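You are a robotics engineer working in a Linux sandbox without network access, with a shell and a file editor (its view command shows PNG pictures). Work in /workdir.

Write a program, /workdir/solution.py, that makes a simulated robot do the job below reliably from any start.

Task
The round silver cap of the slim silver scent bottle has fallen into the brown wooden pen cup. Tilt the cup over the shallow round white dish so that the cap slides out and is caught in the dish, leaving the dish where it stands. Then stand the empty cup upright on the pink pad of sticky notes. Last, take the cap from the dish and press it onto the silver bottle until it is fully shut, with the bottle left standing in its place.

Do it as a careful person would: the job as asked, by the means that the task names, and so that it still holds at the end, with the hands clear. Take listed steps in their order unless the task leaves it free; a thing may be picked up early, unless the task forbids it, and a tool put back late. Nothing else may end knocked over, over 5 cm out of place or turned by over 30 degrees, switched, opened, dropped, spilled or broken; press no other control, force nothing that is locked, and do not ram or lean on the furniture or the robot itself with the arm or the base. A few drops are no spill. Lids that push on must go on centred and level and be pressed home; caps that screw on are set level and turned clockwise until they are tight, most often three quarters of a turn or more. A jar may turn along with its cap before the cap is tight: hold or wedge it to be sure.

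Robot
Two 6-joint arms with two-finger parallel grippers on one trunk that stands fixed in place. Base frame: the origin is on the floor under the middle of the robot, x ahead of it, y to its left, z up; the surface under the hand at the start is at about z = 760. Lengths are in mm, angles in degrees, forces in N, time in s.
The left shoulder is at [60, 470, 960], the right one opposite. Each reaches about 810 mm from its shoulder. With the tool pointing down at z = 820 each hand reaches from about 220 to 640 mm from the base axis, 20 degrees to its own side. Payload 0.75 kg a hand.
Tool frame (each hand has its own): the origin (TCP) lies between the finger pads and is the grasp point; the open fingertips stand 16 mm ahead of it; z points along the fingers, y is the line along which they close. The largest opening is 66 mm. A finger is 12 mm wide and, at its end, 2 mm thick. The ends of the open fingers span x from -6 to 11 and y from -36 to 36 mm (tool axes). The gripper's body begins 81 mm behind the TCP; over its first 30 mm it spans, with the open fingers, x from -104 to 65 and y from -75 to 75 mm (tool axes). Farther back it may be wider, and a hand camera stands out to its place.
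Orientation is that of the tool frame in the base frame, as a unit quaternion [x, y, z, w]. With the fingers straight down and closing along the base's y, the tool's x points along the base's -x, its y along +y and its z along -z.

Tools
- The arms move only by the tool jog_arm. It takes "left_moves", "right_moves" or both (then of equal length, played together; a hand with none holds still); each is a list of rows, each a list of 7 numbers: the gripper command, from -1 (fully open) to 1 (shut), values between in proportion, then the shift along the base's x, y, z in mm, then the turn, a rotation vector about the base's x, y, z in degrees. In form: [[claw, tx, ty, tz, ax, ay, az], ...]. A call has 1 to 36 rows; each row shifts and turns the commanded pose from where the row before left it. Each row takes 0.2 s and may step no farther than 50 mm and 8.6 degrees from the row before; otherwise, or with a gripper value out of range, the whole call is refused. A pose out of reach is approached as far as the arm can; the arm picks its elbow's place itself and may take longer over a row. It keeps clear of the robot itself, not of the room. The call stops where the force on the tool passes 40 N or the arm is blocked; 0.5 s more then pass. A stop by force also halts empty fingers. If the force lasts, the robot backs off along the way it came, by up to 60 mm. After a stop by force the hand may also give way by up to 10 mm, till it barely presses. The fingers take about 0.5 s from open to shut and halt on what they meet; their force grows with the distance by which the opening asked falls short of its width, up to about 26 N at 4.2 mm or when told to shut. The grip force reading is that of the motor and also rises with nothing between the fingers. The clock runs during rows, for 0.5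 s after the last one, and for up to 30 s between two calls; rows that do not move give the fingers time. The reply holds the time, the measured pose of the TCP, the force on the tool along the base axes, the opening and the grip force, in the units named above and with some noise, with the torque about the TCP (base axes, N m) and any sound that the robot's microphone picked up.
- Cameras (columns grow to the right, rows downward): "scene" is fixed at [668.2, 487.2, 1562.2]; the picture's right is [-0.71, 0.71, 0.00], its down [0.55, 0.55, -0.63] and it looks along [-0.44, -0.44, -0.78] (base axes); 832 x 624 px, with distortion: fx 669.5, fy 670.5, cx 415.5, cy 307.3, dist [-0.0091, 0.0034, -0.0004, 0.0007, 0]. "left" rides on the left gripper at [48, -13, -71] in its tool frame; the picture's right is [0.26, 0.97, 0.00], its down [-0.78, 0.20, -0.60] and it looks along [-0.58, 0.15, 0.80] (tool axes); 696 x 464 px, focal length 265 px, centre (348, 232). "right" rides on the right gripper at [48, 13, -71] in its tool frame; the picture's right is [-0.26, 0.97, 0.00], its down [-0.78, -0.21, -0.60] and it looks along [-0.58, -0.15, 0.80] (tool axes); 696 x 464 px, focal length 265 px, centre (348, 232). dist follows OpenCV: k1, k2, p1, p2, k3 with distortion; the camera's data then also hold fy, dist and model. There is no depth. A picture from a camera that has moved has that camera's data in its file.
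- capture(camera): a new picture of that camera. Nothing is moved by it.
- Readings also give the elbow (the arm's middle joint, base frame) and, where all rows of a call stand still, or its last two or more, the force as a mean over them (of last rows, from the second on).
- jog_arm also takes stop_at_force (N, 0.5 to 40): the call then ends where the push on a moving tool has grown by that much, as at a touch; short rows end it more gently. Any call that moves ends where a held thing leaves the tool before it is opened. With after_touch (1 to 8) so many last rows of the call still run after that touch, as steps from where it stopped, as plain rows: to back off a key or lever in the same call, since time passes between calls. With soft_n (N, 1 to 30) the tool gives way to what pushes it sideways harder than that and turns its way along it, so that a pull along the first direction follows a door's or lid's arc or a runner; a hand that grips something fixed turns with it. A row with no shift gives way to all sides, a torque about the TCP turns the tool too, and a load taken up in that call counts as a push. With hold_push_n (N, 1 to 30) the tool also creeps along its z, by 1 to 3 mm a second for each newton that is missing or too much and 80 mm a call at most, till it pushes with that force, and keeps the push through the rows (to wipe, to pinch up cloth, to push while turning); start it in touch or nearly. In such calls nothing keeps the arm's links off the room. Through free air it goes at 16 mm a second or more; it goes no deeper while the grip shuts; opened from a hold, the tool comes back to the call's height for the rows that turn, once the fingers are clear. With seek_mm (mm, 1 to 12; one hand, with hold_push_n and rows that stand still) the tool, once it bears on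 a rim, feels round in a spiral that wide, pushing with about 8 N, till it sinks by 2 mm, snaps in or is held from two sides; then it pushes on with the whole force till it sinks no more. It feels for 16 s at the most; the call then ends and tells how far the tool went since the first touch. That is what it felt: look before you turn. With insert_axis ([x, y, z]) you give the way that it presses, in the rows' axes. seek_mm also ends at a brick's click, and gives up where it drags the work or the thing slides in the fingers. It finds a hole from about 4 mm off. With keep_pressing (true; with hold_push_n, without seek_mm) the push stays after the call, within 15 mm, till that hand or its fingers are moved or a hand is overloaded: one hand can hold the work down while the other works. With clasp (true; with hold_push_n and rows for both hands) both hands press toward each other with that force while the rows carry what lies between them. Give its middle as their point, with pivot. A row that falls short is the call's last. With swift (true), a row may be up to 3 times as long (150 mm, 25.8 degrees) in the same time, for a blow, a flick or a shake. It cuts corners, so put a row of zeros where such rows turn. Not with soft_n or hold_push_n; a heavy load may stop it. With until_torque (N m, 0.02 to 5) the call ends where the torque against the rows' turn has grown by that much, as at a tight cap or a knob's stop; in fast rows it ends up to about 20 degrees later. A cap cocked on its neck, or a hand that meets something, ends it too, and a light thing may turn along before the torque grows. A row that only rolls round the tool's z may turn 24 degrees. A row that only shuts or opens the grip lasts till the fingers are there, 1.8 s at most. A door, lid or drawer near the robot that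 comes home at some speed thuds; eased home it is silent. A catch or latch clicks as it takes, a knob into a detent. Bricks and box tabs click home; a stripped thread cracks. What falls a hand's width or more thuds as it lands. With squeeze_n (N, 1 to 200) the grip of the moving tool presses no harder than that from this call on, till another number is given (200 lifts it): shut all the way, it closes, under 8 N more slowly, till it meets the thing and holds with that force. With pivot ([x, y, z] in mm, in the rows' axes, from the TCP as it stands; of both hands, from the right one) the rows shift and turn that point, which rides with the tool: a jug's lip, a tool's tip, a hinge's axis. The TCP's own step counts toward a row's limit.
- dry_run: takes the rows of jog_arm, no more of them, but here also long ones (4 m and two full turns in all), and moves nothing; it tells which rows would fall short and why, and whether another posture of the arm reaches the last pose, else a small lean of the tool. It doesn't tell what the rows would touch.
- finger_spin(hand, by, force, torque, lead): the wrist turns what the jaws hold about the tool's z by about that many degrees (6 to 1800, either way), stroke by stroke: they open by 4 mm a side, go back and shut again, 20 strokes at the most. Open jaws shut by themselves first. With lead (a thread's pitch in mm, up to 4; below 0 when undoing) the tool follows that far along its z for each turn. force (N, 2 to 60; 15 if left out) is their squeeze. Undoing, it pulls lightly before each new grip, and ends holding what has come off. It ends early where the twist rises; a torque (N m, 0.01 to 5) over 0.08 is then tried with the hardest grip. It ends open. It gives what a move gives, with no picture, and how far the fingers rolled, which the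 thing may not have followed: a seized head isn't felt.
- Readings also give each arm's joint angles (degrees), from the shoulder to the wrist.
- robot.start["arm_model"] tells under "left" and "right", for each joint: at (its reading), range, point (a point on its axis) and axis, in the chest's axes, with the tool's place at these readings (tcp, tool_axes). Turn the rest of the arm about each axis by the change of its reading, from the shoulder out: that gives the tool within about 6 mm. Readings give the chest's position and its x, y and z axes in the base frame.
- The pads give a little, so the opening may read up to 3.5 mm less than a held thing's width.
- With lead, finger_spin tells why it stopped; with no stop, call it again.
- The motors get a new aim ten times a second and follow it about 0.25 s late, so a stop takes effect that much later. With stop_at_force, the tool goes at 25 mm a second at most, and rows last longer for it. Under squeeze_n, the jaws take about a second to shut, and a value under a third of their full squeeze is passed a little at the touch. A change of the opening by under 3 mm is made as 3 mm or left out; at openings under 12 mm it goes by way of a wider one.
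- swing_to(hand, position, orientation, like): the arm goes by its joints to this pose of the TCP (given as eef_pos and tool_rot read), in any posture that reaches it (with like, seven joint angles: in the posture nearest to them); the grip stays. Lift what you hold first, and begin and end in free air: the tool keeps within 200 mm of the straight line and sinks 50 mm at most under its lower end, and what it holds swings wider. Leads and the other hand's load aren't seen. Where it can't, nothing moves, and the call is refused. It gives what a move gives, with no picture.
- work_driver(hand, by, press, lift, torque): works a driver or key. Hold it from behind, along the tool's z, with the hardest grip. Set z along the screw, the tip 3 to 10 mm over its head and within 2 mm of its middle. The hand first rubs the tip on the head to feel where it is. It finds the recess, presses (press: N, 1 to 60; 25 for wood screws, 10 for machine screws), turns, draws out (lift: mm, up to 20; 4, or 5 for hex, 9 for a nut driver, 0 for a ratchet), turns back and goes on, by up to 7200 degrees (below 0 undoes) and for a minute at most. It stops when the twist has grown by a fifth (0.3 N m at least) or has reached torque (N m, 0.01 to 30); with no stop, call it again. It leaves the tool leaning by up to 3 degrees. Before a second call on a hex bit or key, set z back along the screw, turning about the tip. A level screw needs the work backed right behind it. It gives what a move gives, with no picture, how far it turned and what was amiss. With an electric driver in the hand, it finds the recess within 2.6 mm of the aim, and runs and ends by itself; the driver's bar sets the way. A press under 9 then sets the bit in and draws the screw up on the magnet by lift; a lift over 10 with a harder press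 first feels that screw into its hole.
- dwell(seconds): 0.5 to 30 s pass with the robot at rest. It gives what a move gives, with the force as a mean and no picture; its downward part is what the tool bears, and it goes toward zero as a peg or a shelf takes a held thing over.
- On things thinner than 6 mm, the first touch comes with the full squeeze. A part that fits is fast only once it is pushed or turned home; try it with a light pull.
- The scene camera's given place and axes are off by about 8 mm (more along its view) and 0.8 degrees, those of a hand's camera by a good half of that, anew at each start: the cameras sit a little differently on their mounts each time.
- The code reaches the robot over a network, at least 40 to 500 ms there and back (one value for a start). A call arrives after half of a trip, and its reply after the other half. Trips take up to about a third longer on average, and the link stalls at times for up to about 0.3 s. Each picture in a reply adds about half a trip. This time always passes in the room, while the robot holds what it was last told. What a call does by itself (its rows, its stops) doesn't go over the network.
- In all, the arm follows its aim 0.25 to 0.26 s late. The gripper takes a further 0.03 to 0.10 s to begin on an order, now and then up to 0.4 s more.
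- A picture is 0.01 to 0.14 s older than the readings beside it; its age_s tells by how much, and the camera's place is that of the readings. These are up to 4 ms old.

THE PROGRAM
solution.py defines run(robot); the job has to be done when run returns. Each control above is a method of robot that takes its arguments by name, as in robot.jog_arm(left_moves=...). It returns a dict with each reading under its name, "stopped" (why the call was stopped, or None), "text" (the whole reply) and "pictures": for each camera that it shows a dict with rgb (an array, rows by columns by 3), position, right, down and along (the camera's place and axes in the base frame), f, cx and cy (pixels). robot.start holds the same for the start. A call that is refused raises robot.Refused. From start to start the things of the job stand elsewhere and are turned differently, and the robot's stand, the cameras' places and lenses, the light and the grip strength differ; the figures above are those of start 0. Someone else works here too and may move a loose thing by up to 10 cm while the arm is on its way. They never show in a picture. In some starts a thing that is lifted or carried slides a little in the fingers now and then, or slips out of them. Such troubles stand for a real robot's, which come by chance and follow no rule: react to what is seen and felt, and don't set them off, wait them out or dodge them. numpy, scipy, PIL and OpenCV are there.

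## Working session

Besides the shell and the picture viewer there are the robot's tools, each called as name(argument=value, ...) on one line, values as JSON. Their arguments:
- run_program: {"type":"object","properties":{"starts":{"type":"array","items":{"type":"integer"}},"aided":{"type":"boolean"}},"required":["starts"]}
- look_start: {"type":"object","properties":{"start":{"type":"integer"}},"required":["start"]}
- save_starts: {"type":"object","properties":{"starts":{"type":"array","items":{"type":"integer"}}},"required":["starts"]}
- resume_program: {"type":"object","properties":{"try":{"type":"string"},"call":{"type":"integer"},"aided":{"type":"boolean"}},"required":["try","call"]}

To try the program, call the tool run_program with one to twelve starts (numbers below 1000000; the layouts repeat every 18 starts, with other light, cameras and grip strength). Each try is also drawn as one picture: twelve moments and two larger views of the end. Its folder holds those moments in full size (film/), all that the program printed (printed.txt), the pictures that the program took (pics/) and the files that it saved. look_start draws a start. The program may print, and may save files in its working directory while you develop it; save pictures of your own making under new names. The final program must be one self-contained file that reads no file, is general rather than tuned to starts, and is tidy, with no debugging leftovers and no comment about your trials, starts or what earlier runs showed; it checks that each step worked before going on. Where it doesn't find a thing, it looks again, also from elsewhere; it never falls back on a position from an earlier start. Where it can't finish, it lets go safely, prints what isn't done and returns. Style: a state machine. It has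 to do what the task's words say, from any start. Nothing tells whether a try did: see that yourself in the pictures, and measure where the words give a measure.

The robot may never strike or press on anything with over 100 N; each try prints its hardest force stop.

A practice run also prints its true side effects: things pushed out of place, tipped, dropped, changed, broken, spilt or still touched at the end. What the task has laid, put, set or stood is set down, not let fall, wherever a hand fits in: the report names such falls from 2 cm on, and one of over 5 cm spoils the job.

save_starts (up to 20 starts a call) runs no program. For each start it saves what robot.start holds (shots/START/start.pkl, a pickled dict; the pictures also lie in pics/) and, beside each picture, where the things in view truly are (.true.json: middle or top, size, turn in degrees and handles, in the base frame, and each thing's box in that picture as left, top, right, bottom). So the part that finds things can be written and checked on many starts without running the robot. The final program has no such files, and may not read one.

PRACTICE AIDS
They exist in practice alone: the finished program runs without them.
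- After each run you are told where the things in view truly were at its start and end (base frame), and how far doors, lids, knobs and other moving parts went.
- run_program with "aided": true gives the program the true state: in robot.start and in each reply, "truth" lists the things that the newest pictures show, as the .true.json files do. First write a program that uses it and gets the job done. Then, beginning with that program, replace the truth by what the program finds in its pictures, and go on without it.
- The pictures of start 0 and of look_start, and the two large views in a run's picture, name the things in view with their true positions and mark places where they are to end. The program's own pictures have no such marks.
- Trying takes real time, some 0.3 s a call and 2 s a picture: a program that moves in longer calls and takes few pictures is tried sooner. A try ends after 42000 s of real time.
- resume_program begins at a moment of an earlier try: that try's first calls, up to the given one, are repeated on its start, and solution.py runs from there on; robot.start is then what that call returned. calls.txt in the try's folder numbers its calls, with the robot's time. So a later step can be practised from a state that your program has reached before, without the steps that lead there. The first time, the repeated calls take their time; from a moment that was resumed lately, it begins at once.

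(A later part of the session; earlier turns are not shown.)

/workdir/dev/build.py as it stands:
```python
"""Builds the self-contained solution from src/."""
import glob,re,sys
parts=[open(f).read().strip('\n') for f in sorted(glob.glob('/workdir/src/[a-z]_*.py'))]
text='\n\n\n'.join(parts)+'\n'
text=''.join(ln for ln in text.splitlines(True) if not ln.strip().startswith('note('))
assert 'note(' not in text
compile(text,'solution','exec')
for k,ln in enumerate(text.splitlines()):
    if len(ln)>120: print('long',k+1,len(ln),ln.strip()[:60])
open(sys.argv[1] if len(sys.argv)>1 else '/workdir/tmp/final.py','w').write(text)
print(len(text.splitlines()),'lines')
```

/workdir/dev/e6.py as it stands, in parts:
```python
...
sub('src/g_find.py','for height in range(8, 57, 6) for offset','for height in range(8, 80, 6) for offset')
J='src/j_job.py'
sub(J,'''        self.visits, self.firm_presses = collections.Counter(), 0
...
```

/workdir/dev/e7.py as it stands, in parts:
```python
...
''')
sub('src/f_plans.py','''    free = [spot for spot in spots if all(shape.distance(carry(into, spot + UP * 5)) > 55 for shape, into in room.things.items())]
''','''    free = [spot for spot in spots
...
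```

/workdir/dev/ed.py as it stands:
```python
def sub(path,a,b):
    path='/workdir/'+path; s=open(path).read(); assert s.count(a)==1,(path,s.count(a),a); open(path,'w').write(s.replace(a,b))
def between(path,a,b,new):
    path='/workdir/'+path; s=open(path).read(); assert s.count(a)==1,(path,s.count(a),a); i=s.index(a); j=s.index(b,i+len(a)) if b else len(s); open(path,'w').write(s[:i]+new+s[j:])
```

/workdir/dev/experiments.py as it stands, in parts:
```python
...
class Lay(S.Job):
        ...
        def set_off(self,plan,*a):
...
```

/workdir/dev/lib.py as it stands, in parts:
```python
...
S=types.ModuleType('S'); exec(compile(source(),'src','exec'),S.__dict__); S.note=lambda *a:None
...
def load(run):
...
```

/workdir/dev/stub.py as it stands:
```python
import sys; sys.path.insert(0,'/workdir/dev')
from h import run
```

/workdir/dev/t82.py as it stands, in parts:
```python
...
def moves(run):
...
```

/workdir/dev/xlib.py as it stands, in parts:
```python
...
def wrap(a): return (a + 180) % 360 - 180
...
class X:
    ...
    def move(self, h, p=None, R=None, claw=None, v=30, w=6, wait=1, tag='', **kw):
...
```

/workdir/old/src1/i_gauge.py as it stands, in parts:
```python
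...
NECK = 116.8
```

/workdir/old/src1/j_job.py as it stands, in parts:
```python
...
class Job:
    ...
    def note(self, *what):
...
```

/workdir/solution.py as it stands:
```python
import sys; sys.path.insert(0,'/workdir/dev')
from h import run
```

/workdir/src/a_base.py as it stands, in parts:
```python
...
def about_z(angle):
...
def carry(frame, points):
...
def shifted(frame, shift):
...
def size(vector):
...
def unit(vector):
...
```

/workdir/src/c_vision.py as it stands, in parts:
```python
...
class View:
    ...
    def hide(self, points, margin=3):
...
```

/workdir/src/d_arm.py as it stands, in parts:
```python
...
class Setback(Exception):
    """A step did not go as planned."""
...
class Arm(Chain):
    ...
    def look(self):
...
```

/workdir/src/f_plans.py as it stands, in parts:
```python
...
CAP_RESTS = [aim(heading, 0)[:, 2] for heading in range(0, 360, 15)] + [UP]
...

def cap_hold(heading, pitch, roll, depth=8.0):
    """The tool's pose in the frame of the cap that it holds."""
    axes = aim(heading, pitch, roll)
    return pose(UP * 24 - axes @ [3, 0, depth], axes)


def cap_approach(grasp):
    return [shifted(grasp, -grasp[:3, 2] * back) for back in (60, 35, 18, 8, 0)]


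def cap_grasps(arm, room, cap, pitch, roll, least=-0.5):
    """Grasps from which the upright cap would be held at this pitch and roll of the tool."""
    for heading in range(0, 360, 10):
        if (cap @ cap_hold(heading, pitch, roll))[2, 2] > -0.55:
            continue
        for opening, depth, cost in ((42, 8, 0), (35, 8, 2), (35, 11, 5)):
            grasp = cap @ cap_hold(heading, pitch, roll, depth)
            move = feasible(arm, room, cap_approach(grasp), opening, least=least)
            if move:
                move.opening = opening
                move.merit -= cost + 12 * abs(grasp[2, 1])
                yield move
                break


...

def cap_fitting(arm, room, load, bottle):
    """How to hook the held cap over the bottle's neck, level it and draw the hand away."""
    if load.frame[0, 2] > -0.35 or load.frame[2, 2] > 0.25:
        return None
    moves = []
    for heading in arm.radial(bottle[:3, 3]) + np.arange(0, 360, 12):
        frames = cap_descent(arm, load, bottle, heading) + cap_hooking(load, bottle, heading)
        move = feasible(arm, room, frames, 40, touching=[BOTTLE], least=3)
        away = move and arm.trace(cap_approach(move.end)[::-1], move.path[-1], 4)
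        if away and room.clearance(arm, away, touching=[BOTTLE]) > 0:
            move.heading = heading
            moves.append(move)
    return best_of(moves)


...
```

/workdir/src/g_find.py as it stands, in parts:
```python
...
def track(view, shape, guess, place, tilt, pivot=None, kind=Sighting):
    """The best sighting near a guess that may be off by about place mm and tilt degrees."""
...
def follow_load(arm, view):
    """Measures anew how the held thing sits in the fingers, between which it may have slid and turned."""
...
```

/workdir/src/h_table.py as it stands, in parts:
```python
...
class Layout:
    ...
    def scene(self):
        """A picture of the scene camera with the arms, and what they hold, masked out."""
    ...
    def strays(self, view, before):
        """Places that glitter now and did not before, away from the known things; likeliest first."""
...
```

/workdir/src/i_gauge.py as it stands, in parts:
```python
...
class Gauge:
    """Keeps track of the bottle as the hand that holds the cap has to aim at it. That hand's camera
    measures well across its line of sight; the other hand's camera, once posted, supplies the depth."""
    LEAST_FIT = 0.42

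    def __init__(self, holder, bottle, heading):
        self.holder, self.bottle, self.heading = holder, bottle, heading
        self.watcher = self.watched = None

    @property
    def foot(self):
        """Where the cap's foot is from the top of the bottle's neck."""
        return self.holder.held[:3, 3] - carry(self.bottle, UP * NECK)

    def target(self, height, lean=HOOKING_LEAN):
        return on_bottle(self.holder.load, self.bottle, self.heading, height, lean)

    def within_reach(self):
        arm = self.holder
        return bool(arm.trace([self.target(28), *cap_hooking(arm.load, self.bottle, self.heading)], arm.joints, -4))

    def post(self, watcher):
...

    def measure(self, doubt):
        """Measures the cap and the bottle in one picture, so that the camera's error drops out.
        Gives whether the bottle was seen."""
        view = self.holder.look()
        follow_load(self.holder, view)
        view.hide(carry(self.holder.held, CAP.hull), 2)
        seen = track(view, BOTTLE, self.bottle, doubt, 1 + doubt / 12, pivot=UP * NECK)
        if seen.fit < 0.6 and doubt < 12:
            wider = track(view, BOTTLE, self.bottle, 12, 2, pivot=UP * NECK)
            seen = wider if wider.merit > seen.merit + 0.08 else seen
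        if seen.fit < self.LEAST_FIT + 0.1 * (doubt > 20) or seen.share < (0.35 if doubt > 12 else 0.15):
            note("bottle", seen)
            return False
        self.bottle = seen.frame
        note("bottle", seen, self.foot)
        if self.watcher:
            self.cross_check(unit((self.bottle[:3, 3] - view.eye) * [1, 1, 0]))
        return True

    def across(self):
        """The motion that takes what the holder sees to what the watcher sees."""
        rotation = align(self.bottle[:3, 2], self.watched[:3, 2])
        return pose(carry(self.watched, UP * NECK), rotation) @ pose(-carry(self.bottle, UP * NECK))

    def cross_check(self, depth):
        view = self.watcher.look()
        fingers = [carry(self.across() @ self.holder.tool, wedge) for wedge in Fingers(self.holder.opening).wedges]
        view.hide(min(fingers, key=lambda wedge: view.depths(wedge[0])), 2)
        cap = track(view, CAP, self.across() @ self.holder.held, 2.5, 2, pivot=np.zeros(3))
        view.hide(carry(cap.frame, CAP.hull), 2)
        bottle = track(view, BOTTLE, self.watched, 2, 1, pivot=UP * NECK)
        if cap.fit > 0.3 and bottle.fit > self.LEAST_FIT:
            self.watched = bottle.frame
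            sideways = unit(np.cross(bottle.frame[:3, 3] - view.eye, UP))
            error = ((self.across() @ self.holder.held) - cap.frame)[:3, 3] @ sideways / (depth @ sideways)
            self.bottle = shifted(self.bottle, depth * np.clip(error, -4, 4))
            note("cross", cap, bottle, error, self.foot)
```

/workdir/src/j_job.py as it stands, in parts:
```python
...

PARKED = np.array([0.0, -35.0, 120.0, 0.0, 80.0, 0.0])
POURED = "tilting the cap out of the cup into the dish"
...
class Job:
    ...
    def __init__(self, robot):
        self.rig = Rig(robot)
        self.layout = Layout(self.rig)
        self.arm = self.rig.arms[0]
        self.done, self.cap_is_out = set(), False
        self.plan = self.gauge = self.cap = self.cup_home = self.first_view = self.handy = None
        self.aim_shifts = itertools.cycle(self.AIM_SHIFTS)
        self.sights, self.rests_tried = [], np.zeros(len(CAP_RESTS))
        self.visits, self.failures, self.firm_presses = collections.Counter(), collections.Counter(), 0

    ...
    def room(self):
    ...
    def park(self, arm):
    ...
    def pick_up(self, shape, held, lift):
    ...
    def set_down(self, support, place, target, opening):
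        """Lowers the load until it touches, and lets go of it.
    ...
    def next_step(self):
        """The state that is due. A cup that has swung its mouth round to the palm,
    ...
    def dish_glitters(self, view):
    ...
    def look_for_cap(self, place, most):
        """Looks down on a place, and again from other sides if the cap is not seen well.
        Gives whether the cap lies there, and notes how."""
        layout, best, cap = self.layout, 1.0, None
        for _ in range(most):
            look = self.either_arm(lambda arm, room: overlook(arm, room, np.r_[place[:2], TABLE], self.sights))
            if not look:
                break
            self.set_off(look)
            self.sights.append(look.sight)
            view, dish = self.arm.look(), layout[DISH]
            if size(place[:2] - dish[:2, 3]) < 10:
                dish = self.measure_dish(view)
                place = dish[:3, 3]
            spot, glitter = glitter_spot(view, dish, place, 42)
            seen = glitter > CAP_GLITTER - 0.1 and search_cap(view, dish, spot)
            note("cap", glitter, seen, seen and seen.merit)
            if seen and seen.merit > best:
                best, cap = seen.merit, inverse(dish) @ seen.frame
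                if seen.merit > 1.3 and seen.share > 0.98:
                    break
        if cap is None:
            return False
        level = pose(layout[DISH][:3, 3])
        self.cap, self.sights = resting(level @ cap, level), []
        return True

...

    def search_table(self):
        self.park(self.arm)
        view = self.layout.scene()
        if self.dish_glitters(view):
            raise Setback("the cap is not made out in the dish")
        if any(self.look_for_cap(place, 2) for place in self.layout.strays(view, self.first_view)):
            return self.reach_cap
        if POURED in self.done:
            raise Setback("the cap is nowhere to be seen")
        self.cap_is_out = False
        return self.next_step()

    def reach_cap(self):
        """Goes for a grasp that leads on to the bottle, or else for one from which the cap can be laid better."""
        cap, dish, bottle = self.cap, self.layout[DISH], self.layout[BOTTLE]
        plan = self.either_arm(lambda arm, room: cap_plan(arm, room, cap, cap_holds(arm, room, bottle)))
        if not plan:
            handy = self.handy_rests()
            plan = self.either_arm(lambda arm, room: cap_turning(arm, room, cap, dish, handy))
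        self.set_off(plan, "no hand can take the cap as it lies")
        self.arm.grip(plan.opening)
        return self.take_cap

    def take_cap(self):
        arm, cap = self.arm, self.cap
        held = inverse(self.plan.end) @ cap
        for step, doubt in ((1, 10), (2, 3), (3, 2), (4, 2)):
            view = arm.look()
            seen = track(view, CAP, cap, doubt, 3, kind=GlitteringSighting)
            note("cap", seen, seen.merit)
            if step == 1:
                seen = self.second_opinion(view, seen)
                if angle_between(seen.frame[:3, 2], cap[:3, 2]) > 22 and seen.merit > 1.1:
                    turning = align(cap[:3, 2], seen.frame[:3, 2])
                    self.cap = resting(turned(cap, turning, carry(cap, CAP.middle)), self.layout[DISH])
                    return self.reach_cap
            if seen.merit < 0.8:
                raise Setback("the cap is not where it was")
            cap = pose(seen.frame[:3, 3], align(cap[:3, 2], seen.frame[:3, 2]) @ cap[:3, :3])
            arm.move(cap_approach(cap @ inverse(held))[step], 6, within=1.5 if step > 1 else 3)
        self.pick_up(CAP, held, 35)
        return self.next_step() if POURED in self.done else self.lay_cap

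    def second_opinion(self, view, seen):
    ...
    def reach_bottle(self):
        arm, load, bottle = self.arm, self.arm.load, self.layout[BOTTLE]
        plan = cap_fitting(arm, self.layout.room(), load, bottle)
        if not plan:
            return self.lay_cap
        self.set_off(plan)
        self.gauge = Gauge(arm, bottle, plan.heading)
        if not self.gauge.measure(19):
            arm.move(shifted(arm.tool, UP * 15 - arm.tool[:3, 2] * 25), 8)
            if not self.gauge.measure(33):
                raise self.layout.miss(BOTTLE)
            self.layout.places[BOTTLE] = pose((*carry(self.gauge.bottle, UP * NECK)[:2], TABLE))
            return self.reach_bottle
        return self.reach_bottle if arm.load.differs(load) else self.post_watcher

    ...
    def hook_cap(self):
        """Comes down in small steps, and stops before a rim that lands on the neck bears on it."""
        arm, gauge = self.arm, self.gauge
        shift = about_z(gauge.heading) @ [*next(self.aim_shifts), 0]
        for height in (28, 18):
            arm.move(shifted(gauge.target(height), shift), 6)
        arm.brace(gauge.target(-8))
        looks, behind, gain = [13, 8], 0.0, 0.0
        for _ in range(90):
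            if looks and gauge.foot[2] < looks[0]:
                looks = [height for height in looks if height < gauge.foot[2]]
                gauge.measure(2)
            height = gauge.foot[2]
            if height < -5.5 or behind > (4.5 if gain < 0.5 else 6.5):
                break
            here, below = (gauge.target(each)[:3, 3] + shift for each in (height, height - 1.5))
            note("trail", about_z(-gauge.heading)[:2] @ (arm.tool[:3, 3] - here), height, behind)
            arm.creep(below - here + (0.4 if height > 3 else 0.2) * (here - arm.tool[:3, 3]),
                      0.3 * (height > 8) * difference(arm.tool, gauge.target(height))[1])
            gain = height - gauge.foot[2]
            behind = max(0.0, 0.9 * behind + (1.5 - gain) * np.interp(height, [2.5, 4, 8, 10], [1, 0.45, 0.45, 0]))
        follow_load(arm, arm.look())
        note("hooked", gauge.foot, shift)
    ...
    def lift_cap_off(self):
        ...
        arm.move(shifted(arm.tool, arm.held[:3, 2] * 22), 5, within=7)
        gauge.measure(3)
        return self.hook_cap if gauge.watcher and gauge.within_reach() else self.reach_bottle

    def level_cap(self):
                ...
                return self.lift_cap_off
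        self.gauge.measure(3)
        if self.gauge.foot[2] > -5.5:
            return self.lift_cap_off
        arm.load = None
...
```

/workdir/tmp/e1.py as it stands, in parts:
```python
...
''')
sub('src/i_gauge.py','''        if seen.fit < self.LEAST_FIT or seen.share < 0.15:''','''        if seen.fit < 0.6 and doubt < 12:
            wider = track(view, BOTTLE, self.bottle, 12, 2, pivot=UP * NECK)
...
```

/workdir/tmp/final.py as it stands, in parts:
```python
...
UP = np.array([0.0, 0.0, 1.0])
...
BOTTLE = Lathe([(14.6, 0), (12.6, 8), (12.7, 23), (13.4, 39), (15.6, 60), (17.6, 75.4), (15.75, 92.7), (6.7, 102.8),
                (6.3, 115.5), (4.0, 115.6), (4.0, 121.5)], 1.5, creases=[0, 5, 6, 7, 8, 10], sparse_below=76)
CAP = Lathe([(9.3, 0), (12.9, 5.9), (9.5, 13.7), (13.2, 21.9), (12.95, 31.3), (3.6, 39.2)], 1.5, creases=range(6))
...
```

```bash
cd /workdir/dev; python3 - <<'E'
from ed import *
J='src/j_job.py'; G='src/i_gauge.py'; P='src/f_plans.py'
sub(J,'PARKED = np.array([0.0, -35.0, 120.0, 0.0, 80.0, 0.0])','PARKED = np.array([0.0, -52.0, 133.0, 0.0, 82.0, 0.0])')
# gauge
sub(G,'''    measures well across its line of sight; the other hand's camera, once posted, supplies the depth."""
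    LEAST_FIT = 0.42

    def __init__(self, holder, bottle, heading):
        self.holder, self.bottle, self.heading = holder, bottle, heading
        self.watcher = self.watched = None
''','''    measures well across its line of sight; the other hand's camera, once posted, supplies the depth.
    By slack, a close look may fit less well than LEAST_FIT; lost tells that the last look has failed."""
    LEAST_FIT = 0.42

    def __init__(self, holder, bottle, heading, slack):
        self.holder, self.bottle, self.heading, self.slack = holder, bottle, heading, slack
        self.watcher = self.watched = None
        self.lost = False
''')
sub(G,'''    def target(self, height''','''    @property
    def on_neck(self):
        return self.foot[2] < -5.5 and size(self.foot[:2]) < 7

    def target(self, height''')
between(G,'    def measure(self, doubt):','    def across(self):','''    def measure(self, doubt):
        """Measures the cap and the bottle in one picture, so that the camera's error drops out.
        Gives whether the bottle was seen, and about where it was expected."""
        view, before, close = self.holder.look(), self.bottle, doubt < 12
        follow_load(self.holder, view)
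        view.hide(carry(self.holder.held, CAP.hull), 2)
        seen = track(view, BOTTLE, before, doubt, 1 + doubt / 12, pivot=UP * NECK)
        if close and seen.fit < 0.6:
            wider = track(view, BOTTLE, before, 12, 2, pivot=UP * NECK)
            seen = wider if wider.merit > seen.merit + 0.08 else seen
        least_fit = self.LEAST_FIT - self.slack * close + 0.1 * (doubt > 20)
        self.lost = seen.fit < least_fit or seen.share < (0.15 if close else 0.35)
        if self.lost:
            note("bottle", seen)
            return False
        self.bottle = seen.frame
        note("bottle", seen, self.foot)
        if self.watcher:
            self.cross_check(unit((self.bottle[:3, 3] - view.eye) * [1, 1, 0]))
        self.lost = size(carry(self.bottle - before, UP * NECK)) > 5 + 2.4 * doubt
        return not self.lost

''')
between(G,'        cap = track(view, CAP, self.across() @ self.holder.held, 2.5','            note("cross"','''        expected, sideways = self.across() @ self.holder.held, unit(np.cross(self.watched[:3, 3] - view.eye, UP))
        caps = [track(view, CAP, shifted(expected, sideways * shift), 2.5, 2, pivot=np.zeros(3))
                for shift in (0, -8, 8, -16, 16)]
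        cap = max(caps, key=lambda each: each.merit + 0.06 * (each is caps[0]))
        view.hide(carry(cap.frame, CAP.hull), 2)
        bottle = track(view, BOTTLE, self.watched, 2, 1, pivot=UP * NECK)
        if cap.fit > 0.3 and bottle.fit > self.LEAST_FIT:
            self.watched = bottle.frame
            error = ((self.across() @ self.holder.held) - cap.frame)[:3, 3] @ sideways / (depth @ sideways)
            most = 25 if cap.fit > 0.4 else 4
            self.bottle = shifted(self.bottle, depth * np.clip(error, -most, most))
''')
# plans
sub(P,'''def cap_approach(grasp):''','''def cap_purchase(load):
    """How far inside the edges of the fingers' pads the held cap's widest part lies."""
    x, _, z = carry(load.frame, np.outer(np.linspace(22, 31, 7), UP)).T
    depth = 16 - z
    return float(np.min([depth, x + 2 + 0.36 * depth, 7.7 - x + 0.2 * depth], 0).max())


def cap_approach(grasp):''')
sub(P,'((42, 8, 0), (35, 8, 2), (35, 11, 5))','((42, 6, 0), (36, 6, 2), (35, 8, 5), (35, 11, 9))')
sub(P,'def cap_hold(heading, pitch, roll, depth=8.0):','def cap_hold(heading, pitch, roll, depth=7.0):')
sub(P,'''def cap_fitting(arm, room, load, bottle):
    """How to hook the held cap over the bottle's neck, level it and draw the hand away."""
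    if load.frame[0, 2] > -0.35 or load.frame[2, 2] > 0.25:''','''def cap_fitting(arm, room, load, bottle, shunned=()):
    """How to hook the held cap over the bottle's neck, level it and draw the hand away;
    if possible not from one of the shunned headings."""
    if load.frame[0, 2] > -0.35 or load.frame[2, 2] > 0.25 or cap_purchase(load) < 1:''')
sub(P,'''            move.heading = heading
            moves.append(move)''','''            move.heading = heading
            move.merit -= sum(max(0.0, 15 - 0.6 * abs(wrap(heading - each))) for each in shunned)
            moves.append(move)''')
# job
sub(J,'self.sights, self.rests_tried = [], np.zeros(len(CAP_RESTS))','self.sights, self.blind_headings, self.rests_tried = [], [], np.zeros(len(CAP_RESTS))')
sub(J,'''        plan = cap_fitting(arm, self.layout.room(), load, bottle)
        if not plan:
            return self.lay_cap
        self.set_off(plan)
        self.gauge = Gauge(arm, bottle, plan.heading)
''','''        if self.gauge and self.gauge.lost:
            self.blind_headings.append(self.gauge.heading)
            self.gauge = None
        plan = cap_fitting(arm, self.layout.room(), load, bottle, self.blind_headings)
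        if not plan:
            return self.lay_cap
        self.set_off(plan)
        self.gauge = Gauge(arm, bottle, plan.heading, slack=0.03 * len(self.blind_headings))
''')
sub(J,'''                gauge.measure(2)
''','''                if not gauge.measure(2):
                    return self.lift_cap_off
''')
sub(J,'''        gauge.measure(3)
        return self.hook_cap if gauge.watcher and gauge.within_reach() else self.reach_bottle''','''        ready = not gauge.lost and gauge.measure(3) and gauge.watcher and gauge.within_reach()
        return self.hook_cap if ready else self.reach_bottle''')
sub(J,'''        self.gauge.measure(3)
        if self.gauge.foot[2] > -5.5:
            return self.lift_cap_off''','''        if not (self.gauge.measure(3) and self.gauge.on_neck):
            return self.lift_cap_off''')
sub(J,'''        self.pick_up(CAP, held, 35)
        return self.next_step() if POURED in self.done else self.lay_cap
''','''        self.cap = cap
        self.pick_up(CAP, held, 35)
        note("purchase", cap_purchase(arm.load))
        if cap_purchase(arm.load) < 2.5 and self.visits["put_cap_back"] < 3:
            return self.put_cap_back
        return self.next_step() if POURED in self.done else self.lay_cap

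    def put_cap_back(self):
        """Lowers a cap that has slid out to the fingertips to where it lay, so that it can be taken anew."""
        arm = self.arm
        self.set_down(None, self.cap, lambda cap: shifted(arm.tool, carry(cap - arm.held, CAP.middle)), 36)
        arm.move(cap_approach(arm.tool)[0], 8)
        return self.next_step()
''')
sub(J,'''                place = dish[:3, 3]
            spot, glitter''','''                place = dish[:3, 3]
            elif size(place[:2] - layout[BOTTLE][:2, 3]) < 90:
                view.hide(carry(track(view, BOTTLE, layout[BOTTLE], 15, 2).frame, BOTTLE.hull))
            spot, glitter''')
between(J,'    def search_table(self):','    def reach_cap(self):','''    def search_table(self):
        """Looks for the cap wherever something new glitters, and at the foot of the bottle if it has been there.
        A cap that has never been seen is taken to be still in the cup."""
        layout = self.layout
        self.park(self.arm)
        view = layout.scene()
        view.hide(carry(layout[BOTTLE], BOTTLE.hull), 6)
        if self.dish_glitters(view):
            raise Setback("the cap is not made out in the dish")
        places = layout.strays(view, self.first_view) + [layout[BOTTLE][:3, 3]] * bool(self.visits["reach_bottle"])
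        if any(self.look_for_cap(place, 2) for place in places):
            return self.reach_cap
        if self.cap is not None:
            raise Setback("the cap is nowhere to be seen")
        self.done.discard(POURED)
        self.cap_is_out = False
        return self.next_step()

''')
E
grep -h " cap 0\.[0-9]* \(False\|None\)" ../runs/0[45]*/dbg.txt | awk '{print $3}' | sort -n | tr '\n' ' '; echo; grep -h " cap [01]\.[0-9]* <" ../runs/0[45]*/dbg.txt | awk '{print $3}' | sort -n | head -20 | tr '\n' ' '; echo "BY_START={}" >> experiments.py; python3 build.py
```

```text
0.15 0.16 0.16 0.17 0.17 0.18 0.18 0.19 0.19 0.20 0.20 0.21 0.22 0.22 0.22 0.23 0.24 0.24 0.26 0.26 0.26 0.26 0.29 0.29 0.30 0.31 0.31 0.31 0.33 0.33 0.34 0.34 0.35 0.38 0.38 0.39 0.41 0.48 0.64 
0.67 0.69 0.70 0.72 0.73 0.74 0.74 0.75 0.76 0.76 0.77 0.78 0.79 0.79 0.79 0.79 0.80 0.80 0.80 0.80 2315 lines
```

```bash
cd /workdir/dev; cat >> experiments.py <<'E'
class Back(S.Job):
    """forces one put_cap_back, and one hooking that ends beside the neck"""
    def take_cap(self):
        s=super().take_cap()
        return self.put_cap_back if self.arm.load and not self.visits['put_cap_back'] else s
    def hook_cap(self):
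        if self.visits['hook_cap']>1: return super().hook_cap()
        g=self.gauge; g.bottle=shifted(g.bottle,about_z(g.heading)@[-20,0,0]); keep=g.measure; g.measure=lambda d:True
        try: return super().hook_cap()
        finally: g.measure=keep
class Beside(S.Job):
    """drops the cap beside the neck once"""
    def hook_cap(self):
        if self.visits['hook_cap']>1: return super().hook_cap()
        g=self.gauge; g.bottle=shifted(g.bottle,about_z(g.heading)@[-24,0,0]); g.measure=lambda d:True
        return super().hook_cap()
BY_START={301:Back,306:Beside}
E
cp stub.py ../solution.py
```

```text
(no output)
```

run_program(starts=[304,310,301,306], aided=true)

```text
start 304: the program ran to its end; ended at 481 s after 237 calls; force stops 0; side effects: none; picture: runs/052_start304/film.png
truly, at the start (base frame, mm): wooden pen cup middle [341.0, 176.0, 812.0], turned -26.0 degrees; trinket dish middle [355.0, 47.0, 772.0], turned -10.0 degrees; sticky notes middle [302.0, 380.0, 765.0], turned 169.0 degrees; silver scent bottle middle [420.0, -135.0, 819.0], turned 121.0 degrees; silver bottle cap middle [341.0, 176.0, 787.0], turned -26.0 degrees; mug middle [595.0, -280.0, 807.0], turned -80.0 degrees; mug middle [665.0, -180.0, 807.0], turned -125.0 degrees; teaspoon middle [490.0, -320.0, 767.0], turned -78.0 degrees
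truly, at the end (base frame, mm): wooden pen cup middle [303.0, 370.0, 822.0], turned -40.0 degrees; trinket dish middle [355.0, 47.0, 772.0], turned -10.0 degrees; sticky notes middle [302.0, 380.0, 765.0], turned 169.0 degrees; silver scent bottle middle [419.0, -135.0, 819.0], turned 121.0 degrees; silver bottle cap middle [419.0, -135.0, 886.0], turned -120.0 degrees; mobile phone middle [525.0, 475.0, 765.0], turned 76.0 degrees; teaspoon middle [490.0, -320.0, 767.0], turned -78.0 degrees
truly, parts that move: dial turns from 0 (shut) to 355 (open) degrees: 0 at the start, 0 to 0 on the way, 0 at the end; spray bottle trigger turns from 0 (shut) to 20 (open) degrees: -0 at the start, -0 to -0 on the way, -0 at the end; desk fan vanes turns from 0 (shut) to 180 (open) degrees: 0 at the start, 0 to 0 on the way, 0 at the end; kettle switch turns from 0 (shut) to 14 (open) degrees: 0 at the start, 0 to 0 on the way, 0 at the end
+++

start 310: the program ran to its end; ended at 304 s after 163 calls; force stops 0; side effects: none; picture: runs/052_start310/film.png
truly, at the start (base frame, mm): wooden pen cup middle [456.0, 66.0, 812.0], turned 24.0 degrees; trinket dish middle [384.0, -84.0, 772.0], turned 162.0 degrees; sticky notes middle [361.0, 178.0, 765.0], turned 98.0 degrees; silver scent bottle middle [524.0, -176.0, 819.0], turned 146.0 degrees; silver bottle cap middle [456.0, 66.0, 787.0], turned 24.0 degrees; mobile phone middle [575.0, 325.0, 765.0], turned 76.0 degrees
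truly, at the end (base frame, mm): wooden pen cup middle [363.0, 174.0, 822.0], turned 1.0 degrees; trinket dish middle [382.0, -86.0, 772.0], turned 161.0 degrees; sticky notes middle [361.0, 178.0, 765.0], turned 98.0 degrees; silver scent bottle middle [522.0, -177.0, 819.0], turned 145.0 degrees; teaspoon middle [540.0, -470.0, 767.0], turned -78.0 degrees
truly, parts that move: dial turns from 0 (shut) to 355 (open) degrees: 0 at the start, 0 to 0 on the way, 0 at the end; kettle switch turns from 0 (shut) to 14 (open) degrees: 0 at the start, 0 to 0 on the way, 0 at the end; kettle lid turns from 0 (shut) to 82 (open) degrees: -0 at the start, -0 to -0 on the way, -0 at the end
+++

start 301: the program ran to its end; ended at 552 s after 275 calls; force stops 0; side effects: none; picture: runs/052_start301/film.png
truly, at the start (base frame, mm): wooden pen cup middle [418.0, 260.0, 812.0], turned 153.0 degrees; trinket dish middle [347.0, 86.0, 772.0], turned 92.0 degrees; sticky notes middle [411.0, 409.0, 765.0], turned 82.0 degrees; silver scent bottle middle [457.0, -38.0, 819.0], turned -30.0 degrees; mobile phone middle [525.0, 525.0, 765.0], turned 76.0 degrees; mug middle [595.0, -230.0, 807.0], turned -80.0 degrees
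truly, at the end (base frame, mm): wooden pen cup middle [409.0, 412.0, 822.0], turned 172.0 degrees; trinket dish middle [348.0, 85.0, 772.0], turned 92.0 degrees; sticky notes middle [411.0, 409.0, 765.0], turned 82.0 degrees; silver scent bottle middle [457.0, -38.0, 819.0], turned -30.0 degrees; mobile phone middle [525.0, 525.0, 765.0], turned 76.0 degrees; power bank middle [515.0, 625.0, 771.0], turned 108.0 degrees; sponge middle [540.0, -560.0, 776.0]
truly, parts that move: dial turns from 0 (shut) to 355 (open) degrees: 0 at the start, 0 to 0 on the way, 0 at the end; kettle lid turns from 0 (shut) to 82 (open) degrees: -0 at the start, -0 to -0 on the way, -0 at the end; kettle switch turns from 0 (shut) to 14 (open) degrees: 0 at the start, 0 to 0 on the way, 0 at the end; spray bottle trigger turns from 0 (shut) to 20 (open) degrees: -0 at the start, -0 to -0 on the way, -0 at the end
+++

start 306: the program ran to its end; ended at 1166 s after 389 calls; force stops 0; side effects: chrome scent/cap tipped; picture: runs/052_start306/film.png
truly, at the start (base frame, mm): wooden pen cup middle [451.0, 201.0, 812.0], turned -167.0 degrees; trinket dish middle [405.0, 81.0, 772.0], turned 174.0 degrees; sticky notes middle [421.0, 358.0, 765.0], turned 78.0 degrees; silver scent bottle middle [357.0, -24.0, 819.0], turned -131.0 degrees; mobile phone middle [525.0, 475.0, 765.0], turned 76.0 degrees; mug middle [595.0, -280.0, 807.0], turned -80.0 degrees; mug middle [665.0, -180.0, 807.0], turned -125.0 degrees; creased handkerchief middle [668.0, 147.0, 777.0], its own corners [[526.0, 285.0, 778.0], [528.0, 26.0, 780.0], [793.0, 20.0, 777.0], [791.0, 279.0, 781.0]], 100% lying open; power bank middle [515.0, 575.0, 771.0], turned 108.0 degrees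; table ironing board middle [665.0, 150.0, 768.0], turned -90.0 degrees; teaspoon middle [490.0, -320.0, 767.0], turned -78.0 degrees
truly, at the end (base frame, mm): wooden pen cup middle [422.0, 357.0, 822.0], turned -92.0 degrees; trinket dish middle [405.0, 81.0, 772.0], turned 174.0 degrees; sticky notes middle [421.0, 358.0, 765.0], turned 78.0 degrees; silver scent bottle middle [357.0, -24.0, 819.0], turned -131.0 degrees; teaspoon middle [490.0, -320.0, 767.0], turned -78.0 degrees; mobile phone middle [525.0, 475.0, 765.0], turned 76.0 degrees; power bank middle [515.0, 575.0, 771.0], turned 108.0 degrees
truly, parts that move: dial turns from 0 (shut) to 355 (open) degrees: 0 at the start, 0 to 0 on the way, 0 at the end; kettle switch turns from 0 (shut) to 14 (open) degrees: 0 at the start, 0 to 0 on the way, 0 at the end; kettle lid turns from 0 (shut) to 82 (open) degrees: -0 at the start, -0 to -0 on the way, -0 at the end; iron heat dial turns from 0 (shut) to 270 (open) degrees: 0 at the start, 0 to 0 on the way, 0 at the end
Setback in press_cap: the cap is not on the bottle. Setback in search_table: the cap is nowhere to be seen. Setback in search_table: the cap is nowhere to be seen. Setback in search_table: the cap is nowhere to be seen. Setback in search_table: the cap is nowhere to be seen. Setback in search_table: the cap is nowhere to be seen. Setback in search_table: the cap is nowhere to be seen. Setback in search_table: the cap is nowhere to be seen. Setback in take_cap: the left arm cannot make a straight move. Setback in search_table: the cap is nowhere to be seen. Setback in reach_cap: no hand can take the cap as it lies. Setback in search_table: the cap is nowhere to be seen. Giving up: find_cap has been tried too often. ++Not done:
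```

```bash
cd /workdir/dev; python3 sm.py 52_304 52_310 52_301; grep purchase ../runs/052*/dbg.txt; grep -A14 -m1 "^-- hook_cap" ../runs/052_start301/dbg.txt | cut -c1-170; sed -n '/not on the bottle/,$p' ../runs/052_start306/dbg.txt | grep -v "plan\|dish\|^--\|moved" | cut -c1-150 | head -40
```

```text
052_start304: [l e132. s8 p35] TAKE_CUP@10 (cup0.99 load1.34) [l e110. s4 p-10] SLID4/2@26 (load1.38) POUR@27 (load1.29) g0.92 [l e136. s11 p35] SLID10/3@51 (load1.38) [l e136. s11 p38] (load1.38) STAND_CUP@54 (load1.26 pad0.91 stood1.13) FIND_CAP@64 [l e81. s42 p85] (dish0.91 cap0.75) [l e68. s0 p78] TAKE_CAP@70 (cap0.74 load0.73) [l e69. s18 p1] (load0.82 bottle0.70) POST_WATCHER@88 [r e120. s17 p40] (post0.60) (load0.81 bottle0.98 cross0.61) HOOK_CAP@98 (load0.82 bottle0.50) [l e75. s42 p1] (load0.65 bottle0.62) POST_WATCHER@114 [r e138. s24 p40] (post0.64) (load0.68 bottle0.96 cross0.52) HOOK_CAP@122 (load0.72 bottle0.36) [l e75. s32 p-0] (load0.65 bottle0.69) POST_WATCHER@135 [r e131. s12 p40] (post0.59) (load0.71 bottle0.95 cross0.56) HOOK_CAP@143 (load0.64 bottle0.42 cross0.55) hk-0.3 [ 2. -4. 119.] t16 b1 (load0.70 bottle0.97 cross0.71) HOOK_CAP@172 (load0.56 bottle0.77 cross0.51) hk-6.6 [ 2. -3. 112.] t16 b2 (load0.63 bottle0.58 cross0.34) [r e84. s49 p86] PRESS_CAP@216 <snap@229> (capped0.81)

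052_start310: [l e111. s8 p35] TAKE_CUP@10 (cup1.07 load1.15) [l e79. s4 p-11] (load1.19) POUR@31 <thud@41> SLID10/6@44 (load1.31) g0.89 [l e140. s6 p29] SLID6/0@50 (load1.25) [l e139. s9 p34] (load1.30) STAND_CUP@53 (load1.22 pad1.17 stood1.23) FIND_CAP@63 [r e89. s42 p85] (dish0.73 cap0.78) [r e72. s1 p87] TAKE_CAP@70 (cap0.63 load0.75) [r e122. s47 p1] (load0.68 bottle0.60) POST_WATCHER@89 [l e64. s10 p40] (post0.49) (load0.72 bottle1.01 cross0.38) HOOK_CAP@97 (load0.68 bottle0.79 cross0.47) hk-6.5 [ 3. 2. 112.] t16 b1 (load0.80 bottle0.52 cross0.57) [r e83. s46 p70] PRESS_CAP@139 <snap@152> (capped0.74)

052_start301: [l e123. s8 p35] TAKE_CUP@10 (cup1.06 load1.23) [l e122. s4 p-10] (load1.25) POUR@27 <thud@35> (load1.22) g0.88 [l e132. s11 p34] (load1.24) STAND_CUP@45 (load1.11 pad1.09 stood1.22) FIND_CAP@55 [l e96. s42 p85] (dish0.87 cap0.90) [l e87. s2 p60] TAKE_CAP@61 (cap1.14 load1.17) <pped@79> (load1.13) FIND_CAP@83 [l e94. s42 p85] (dish0.93 cap0.86) [l e115. s25 p58] (dish0.97 cap1.00) [l e90. s43 p85] (dish0.77 cap0.98) [l e89. s2 p60] TAKE_CAP@95 (cap0.89 load1.07) LAY_CAP@108 [l e119. s2 p45] (load0.92 dish0.81) FIND_CAP@123 [l e95. s42 p85] (dish0.91 cap0.67) [l e115. s25 p58] (dish0.97 cap0.58) [l e90. s43 p85] (dish0.81 cap0.54) [l e83. s1 p88] TAKE_CAP@137 (cap0.55 load0.90) [l e94. s41 p0] (load0.60 bottle0.53) POST_WATCHER@152 [r e115. s20 p40] (post0.63) (load0.64 bottle0.86 cross0.36) HOOK_CAP@161 (load0.62) hk-7.4 [ -9. 17. 110.] t16 b0 (load0.65 bottle0.68 cross0.43) [l e95. s41 p-0] (load0.66 bottle0.49) POST_WATCHER@195 [r e108. s11 p40] (post0.48) (load0.81 bottle0.64 cross0.51) HOOK_CAP@202 (load0.68 bottle0.60 cross0.55) hk-5.9 [ 4. -3. 113.] t17 b0 (load0.75 bottle0.65 cross0.58) [r e79. s46 p62] PRESS_CAP@243 <snap@262> (capped0.74)

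../runs/052_start301/dbg.txt:73 purchase 7.53 | 
../runs/052_start301/dbg.txt:108 purchase 7.36 | 
../runs/052_start301/dbg.txt:148 purchase 7.08 | 
../runs/052_start304/dbg.txt:84 purchase 7.71 | 
../runs/052_start306/dbg.txt:79 purchase 6.59 | 
../runs/052_start310/dbg.txt:85 purchase 7.60 | 
-- hook_cap 161 371.4
183 load <0.62/0.75 [436.8 -25.6 869.2] h-75 t17> [ 0.8 -0.1  1. ] [ 0.  -0.3  2.2] 24.00 | cap [448.0, -21.0, 889.0] t16
    -0.3,-1.0,9.7(0) -0.5,-0.9,9.3(0) -0.1,-1.0,8.2(0) 0.2,-0.9,6.6(0) 0.2,0.6,5.5(0) -0.3,0.3,3.5(0) -0.0,0.1,2.3(0) -0.1,0.3,1.1(0) 0.2,0.3,-0.4(0) -0.1,0.3,-2.7(0) -0.
183 hooked [-1.1  1.9 -7.4] [0. 0. 0.] | [ -9.  17. 110.] t16 b0
-- level_cap 183 391.9
184 level [-1.   3.8 -9.8] | [ -9.  20. 108.] t12 b0
185 level [-2.   0.7 -9.5] | [ -9.  19. 109.] t7 b0
186 level [ 0.4  1.6 -9.1] | [ -7.  21. 109.] t3 b0
187 level [ -0.2   2.  -11.2] | [ -8.  23. 107.] t1 b0
188 load <0.65/0.75 [437.5 -25.1 865.6] h-171 t2> [-0.2 -0.1 -0.4] [ 0.  -0.6  0.9] 24.00 | cap [450.0, -15.0, 886.0] t1
188 bottle <0.68/0.60 [441.8 -40.7 760.8] h-74 t5> [ -7.1  25.2 -11.5] | [ -7.  23. 107.] t1 b0
189 cross <0.43/0.79 [484.3 -32.7 871.5] h123 t4> <0.58/0.96 [487.8 -55.6 765.4] h29 t3> -1.92 [ -6.1  23.6 -11.5] | [ -7.  23. 107.] t1 b0
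-- lift_cap_off 189 399.0
-- reach_bottle 190 405.8
190 plan left [ 57.  46.  95.  22. -53. -14.] spare 41 pitch -0 heading=-40 | 
Setback in press_cap: the cap is not on the bottle.
134 cap 0.55 False False | cap [434.0, -96.0, 772.0] t90
138 cap 0.33 False False | cap [434.0, -96.0, 772.0] t90
143 cap 0.37 False False | cap [434.0, -96.0, 772.0] t90
148 cap 0.25 False False | cap [434.0, -96.0, 772.0] t90
150 cap 0.34 False False | cap [434.0, -96.0, 772.0] t90
Setback in search_table: the cap is nowhere to be seen.
158 cap 0.24 False False | cap [434.0, -96.0, 772.0] t90
162 cap 0.20 False False | cap [434.0, -96.0, 772.0] t90
166 cap 0.27 False False | cap [434.0, -96.0, 772.0] t90
172 cap 0.73 <0.13/1.00 [374.6  52.4 769.1] h-10 t91> 0.80 | cap [434.0, -96.0, 772.0] t90
174 cap 0.59 <0.36/1.00 [397.4  24.9 770.7] h21 t94> 0.73 | cap [434.0, -96.0, 772.0] t90
Setback in search_table: the cap is nowhere to be seen.
180 cap 0.35 False False | cap [434.0, -96.0, 772.0] t90
182 cap 0.31 False False | cap [434.0, -96.0, 772.0] t90
186 cap 0.54 False False | cap [434.0, -96.0, 772.0] t90
194 cap 0.56 False False | cap [434.0, -96.0, 772.0] t90
199 cap 0.64 <0.32/1.00 [409.3 -15.4 784.3] h85 t91> 0.82 | cap [434.0, -96.0, 772.0] t90
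Setback in search_table: the cap is nowhere to be seen.
209 cap 0.34 False False | cap [434.0, -96.0, 772.0] t90
211 cap 0.37 False False | cap [434.0, -96.0, 772.0] t90
215 cap 0.28 False False | cap [434.0, -96.0, 772.0] t90
219 cap 0.49 False False | cap [434.0, -96.0, 772.0] t90
222 cap 0.69 <0.12/0.91 [361.2  35.2 777.4] h-0 t86> 0.67 | cap [434.0, -96.0, 772.0] t90
Setback in search_table: the cap is nowhere to be seen.
229 cap 0.54 False False | cap [434.0, -96.0, 772.0] t90
232 cap 0.33 False False | cap [434.0, -96.0, 772.0] t90
236 cap 0.36 False False | cap [434.0, -96.0, 772.0] t90
242 cap 0.41 False False | cap [434.0, -96.0, 772.0] t90
244 cap 0.34 False False | cap [434.0, -96.0, 772.0] t90
Setback in search_table: the cap is nowhere to be seen.
252 cap 0.53 False False | cap [434.0, -96.0, 772.0] t90
256 cap 0.53 False False | cap [434.0, -96.0, 772.0] t90
259 cap 0.61 <0.39/0.87 [412.6 103.2 801.2] h83 t175> 0.56 | cap [434.0, -96.0, 772.0] t90
264 cap 0.65 <0.43/1.00 [439.8  35.7 772.9] h-166 t92> 0.86 | cap [434.0, -96.0, 772.0] t90
268 cap 0.66 <0.29/0.87 [371.8  50.3 767.9] h120 t94> 0.76 | cap [434.0, -96.0, 772.0] t90
Setback in search_table: the cap is nowhere to be seen.
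277 cap 0.37 False False | cap [434.0, -96.0, 772.0] t90
282 cap 0.36 False False | cap [434.0, -96.0, 772.0] t90
284 cap 0.35 False False | cap [434.0, -96.0, 772.0] t90
```

View /workdir/runs/052_start306/film.png

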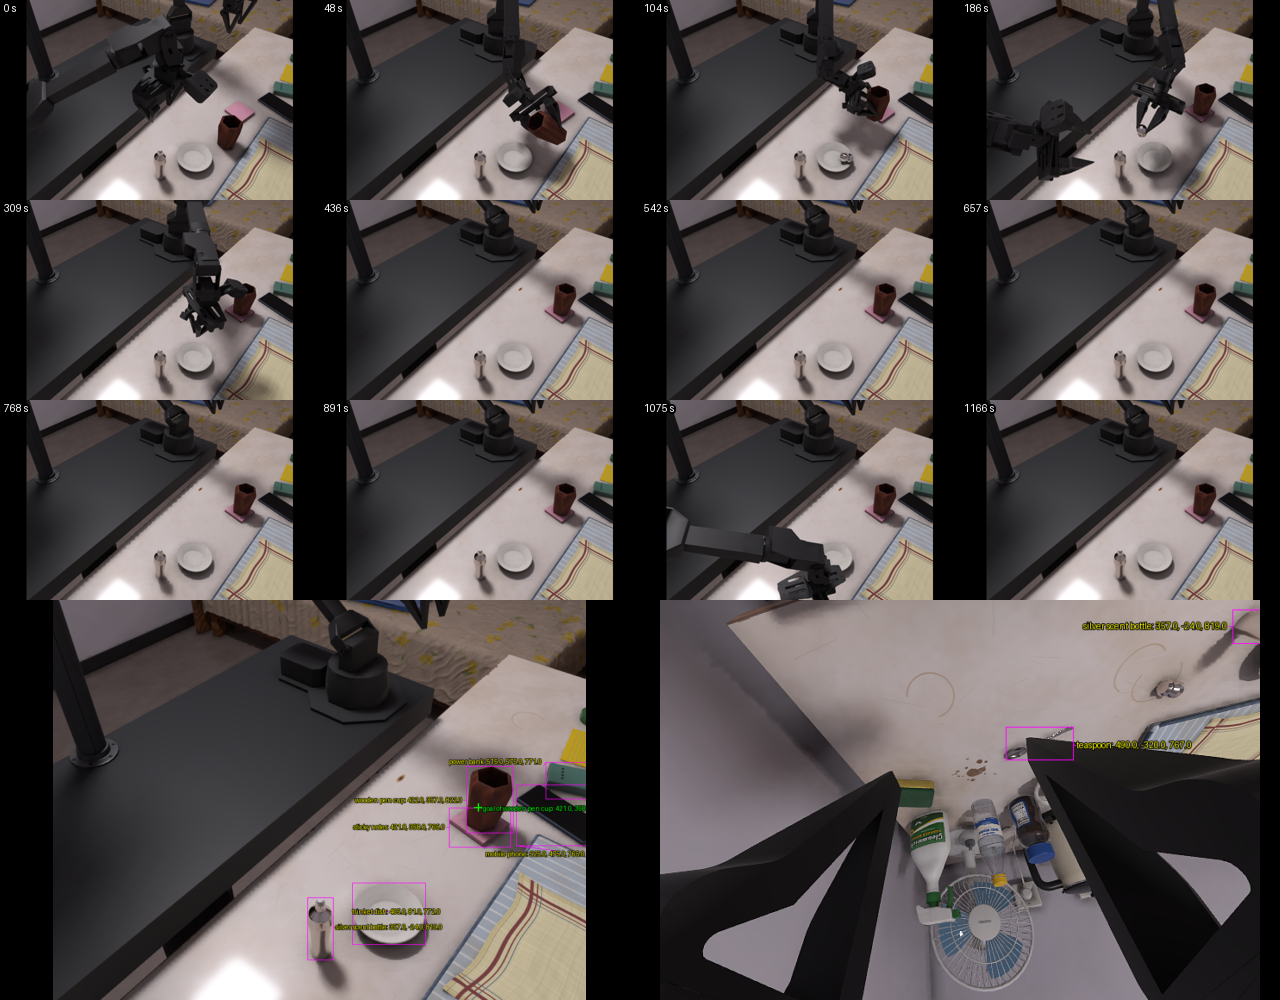

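```bash
cd /workdir/dev; sed -n '/^-- bring_cap_over/,/^-- lift_cap_off 1[5-9]/p' ../runs/052_start304/dbg.txt | grep "bottle <\|^-- hook" | cut -c1-150 | head -20; cat t85.py
```

```text
97 bottle <0.98/0.26 [ 422.7 -128.4  764.9] h41 t5> [-6.8 38.1 20. ] | [ -1.  33. 140.] t19 b0
-- hook_cap 98 228.5
107 bottle <0.50/0.44 [ 407.4 -108.9  767.5] h11 t12> [  1.7 -16.1  10.5] | [  9.  -2. 132.] t17 b0
114 bottle <0.62/0.71 [ 429.9 -133.7  775.4] h46 t5> [-11.4  75.1  -7.4] | [ -5.  68. 114.] t21 b0
121 bottle <0.96/0.23 [ 425.  -136.2  775.6] h47 t5> [16.  40.4 21.4] | [ 19.  31. 143.] t17 b0
-- hook_cap 122 289.3
129 bottle <0.36/0.64 [ 449.2 -161.9  773.7] h40 t8> | [  6.  -9. 131.] t17 b0
135 bottle <0.69/0.75 [ 428.1 -124.3  766.4] h33 t5> [-45.2  66.6   7. ] | [-38.  63. 126.] t19 b0
142 bottle <0.95/0.26 [ 426.2 -129.9  768.3] h45 t5> [-2.9 40.7 17.9] | [  3.  35. 139.] t16 b0
-- hook_cap 143 346.4
152 bottle <0.42/0.28 [ 422.4 -130.5  768.4] h39 t5> [ 4.9  1.8 12.7] | [  9.  -4. 134.] t17 b0
157 bottle <0.52/0.35 [ 422.7 -130.7  766.8] h37 t5> [2.1 1.7 9.2] | [  7.  -5. 129.] t17 b0
from t31 import *
run=sys.argv[1]; calls=eval('['+sys.argv[2]+']'); lg=logged(run); ims=[]
for l,m in views(run):
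    if l['call'] in calls:
        v=hand_view(l,m); items=[(BOTTLE,pose(p,aim(hd,t-90))) for k,fit,p,hd,t in lg.get(l['call'],[]) if k in('bottle','post')]
        v.free[:]=1; ims.append(draw(v,items,None,1,696,464,f"{run} {l['call']} grain {v.grain:.1f}"))
for l in load(run):
    if l['call'] in calls and l['cam']=='scene':
        v=View(l['pic']); b=[t for t in l['truth'] if t['name']==NAMES['bottle']][0]
        ims.append(draw(v,[],b['centre'],3.5,696,464,f"scene grain {v.grain:.1f}"))
sheet(ims,2)
```

```bash
cd /workdir/dev; python3 t85.py 52_304 97,107,129,157
```

```text
(no output)
```

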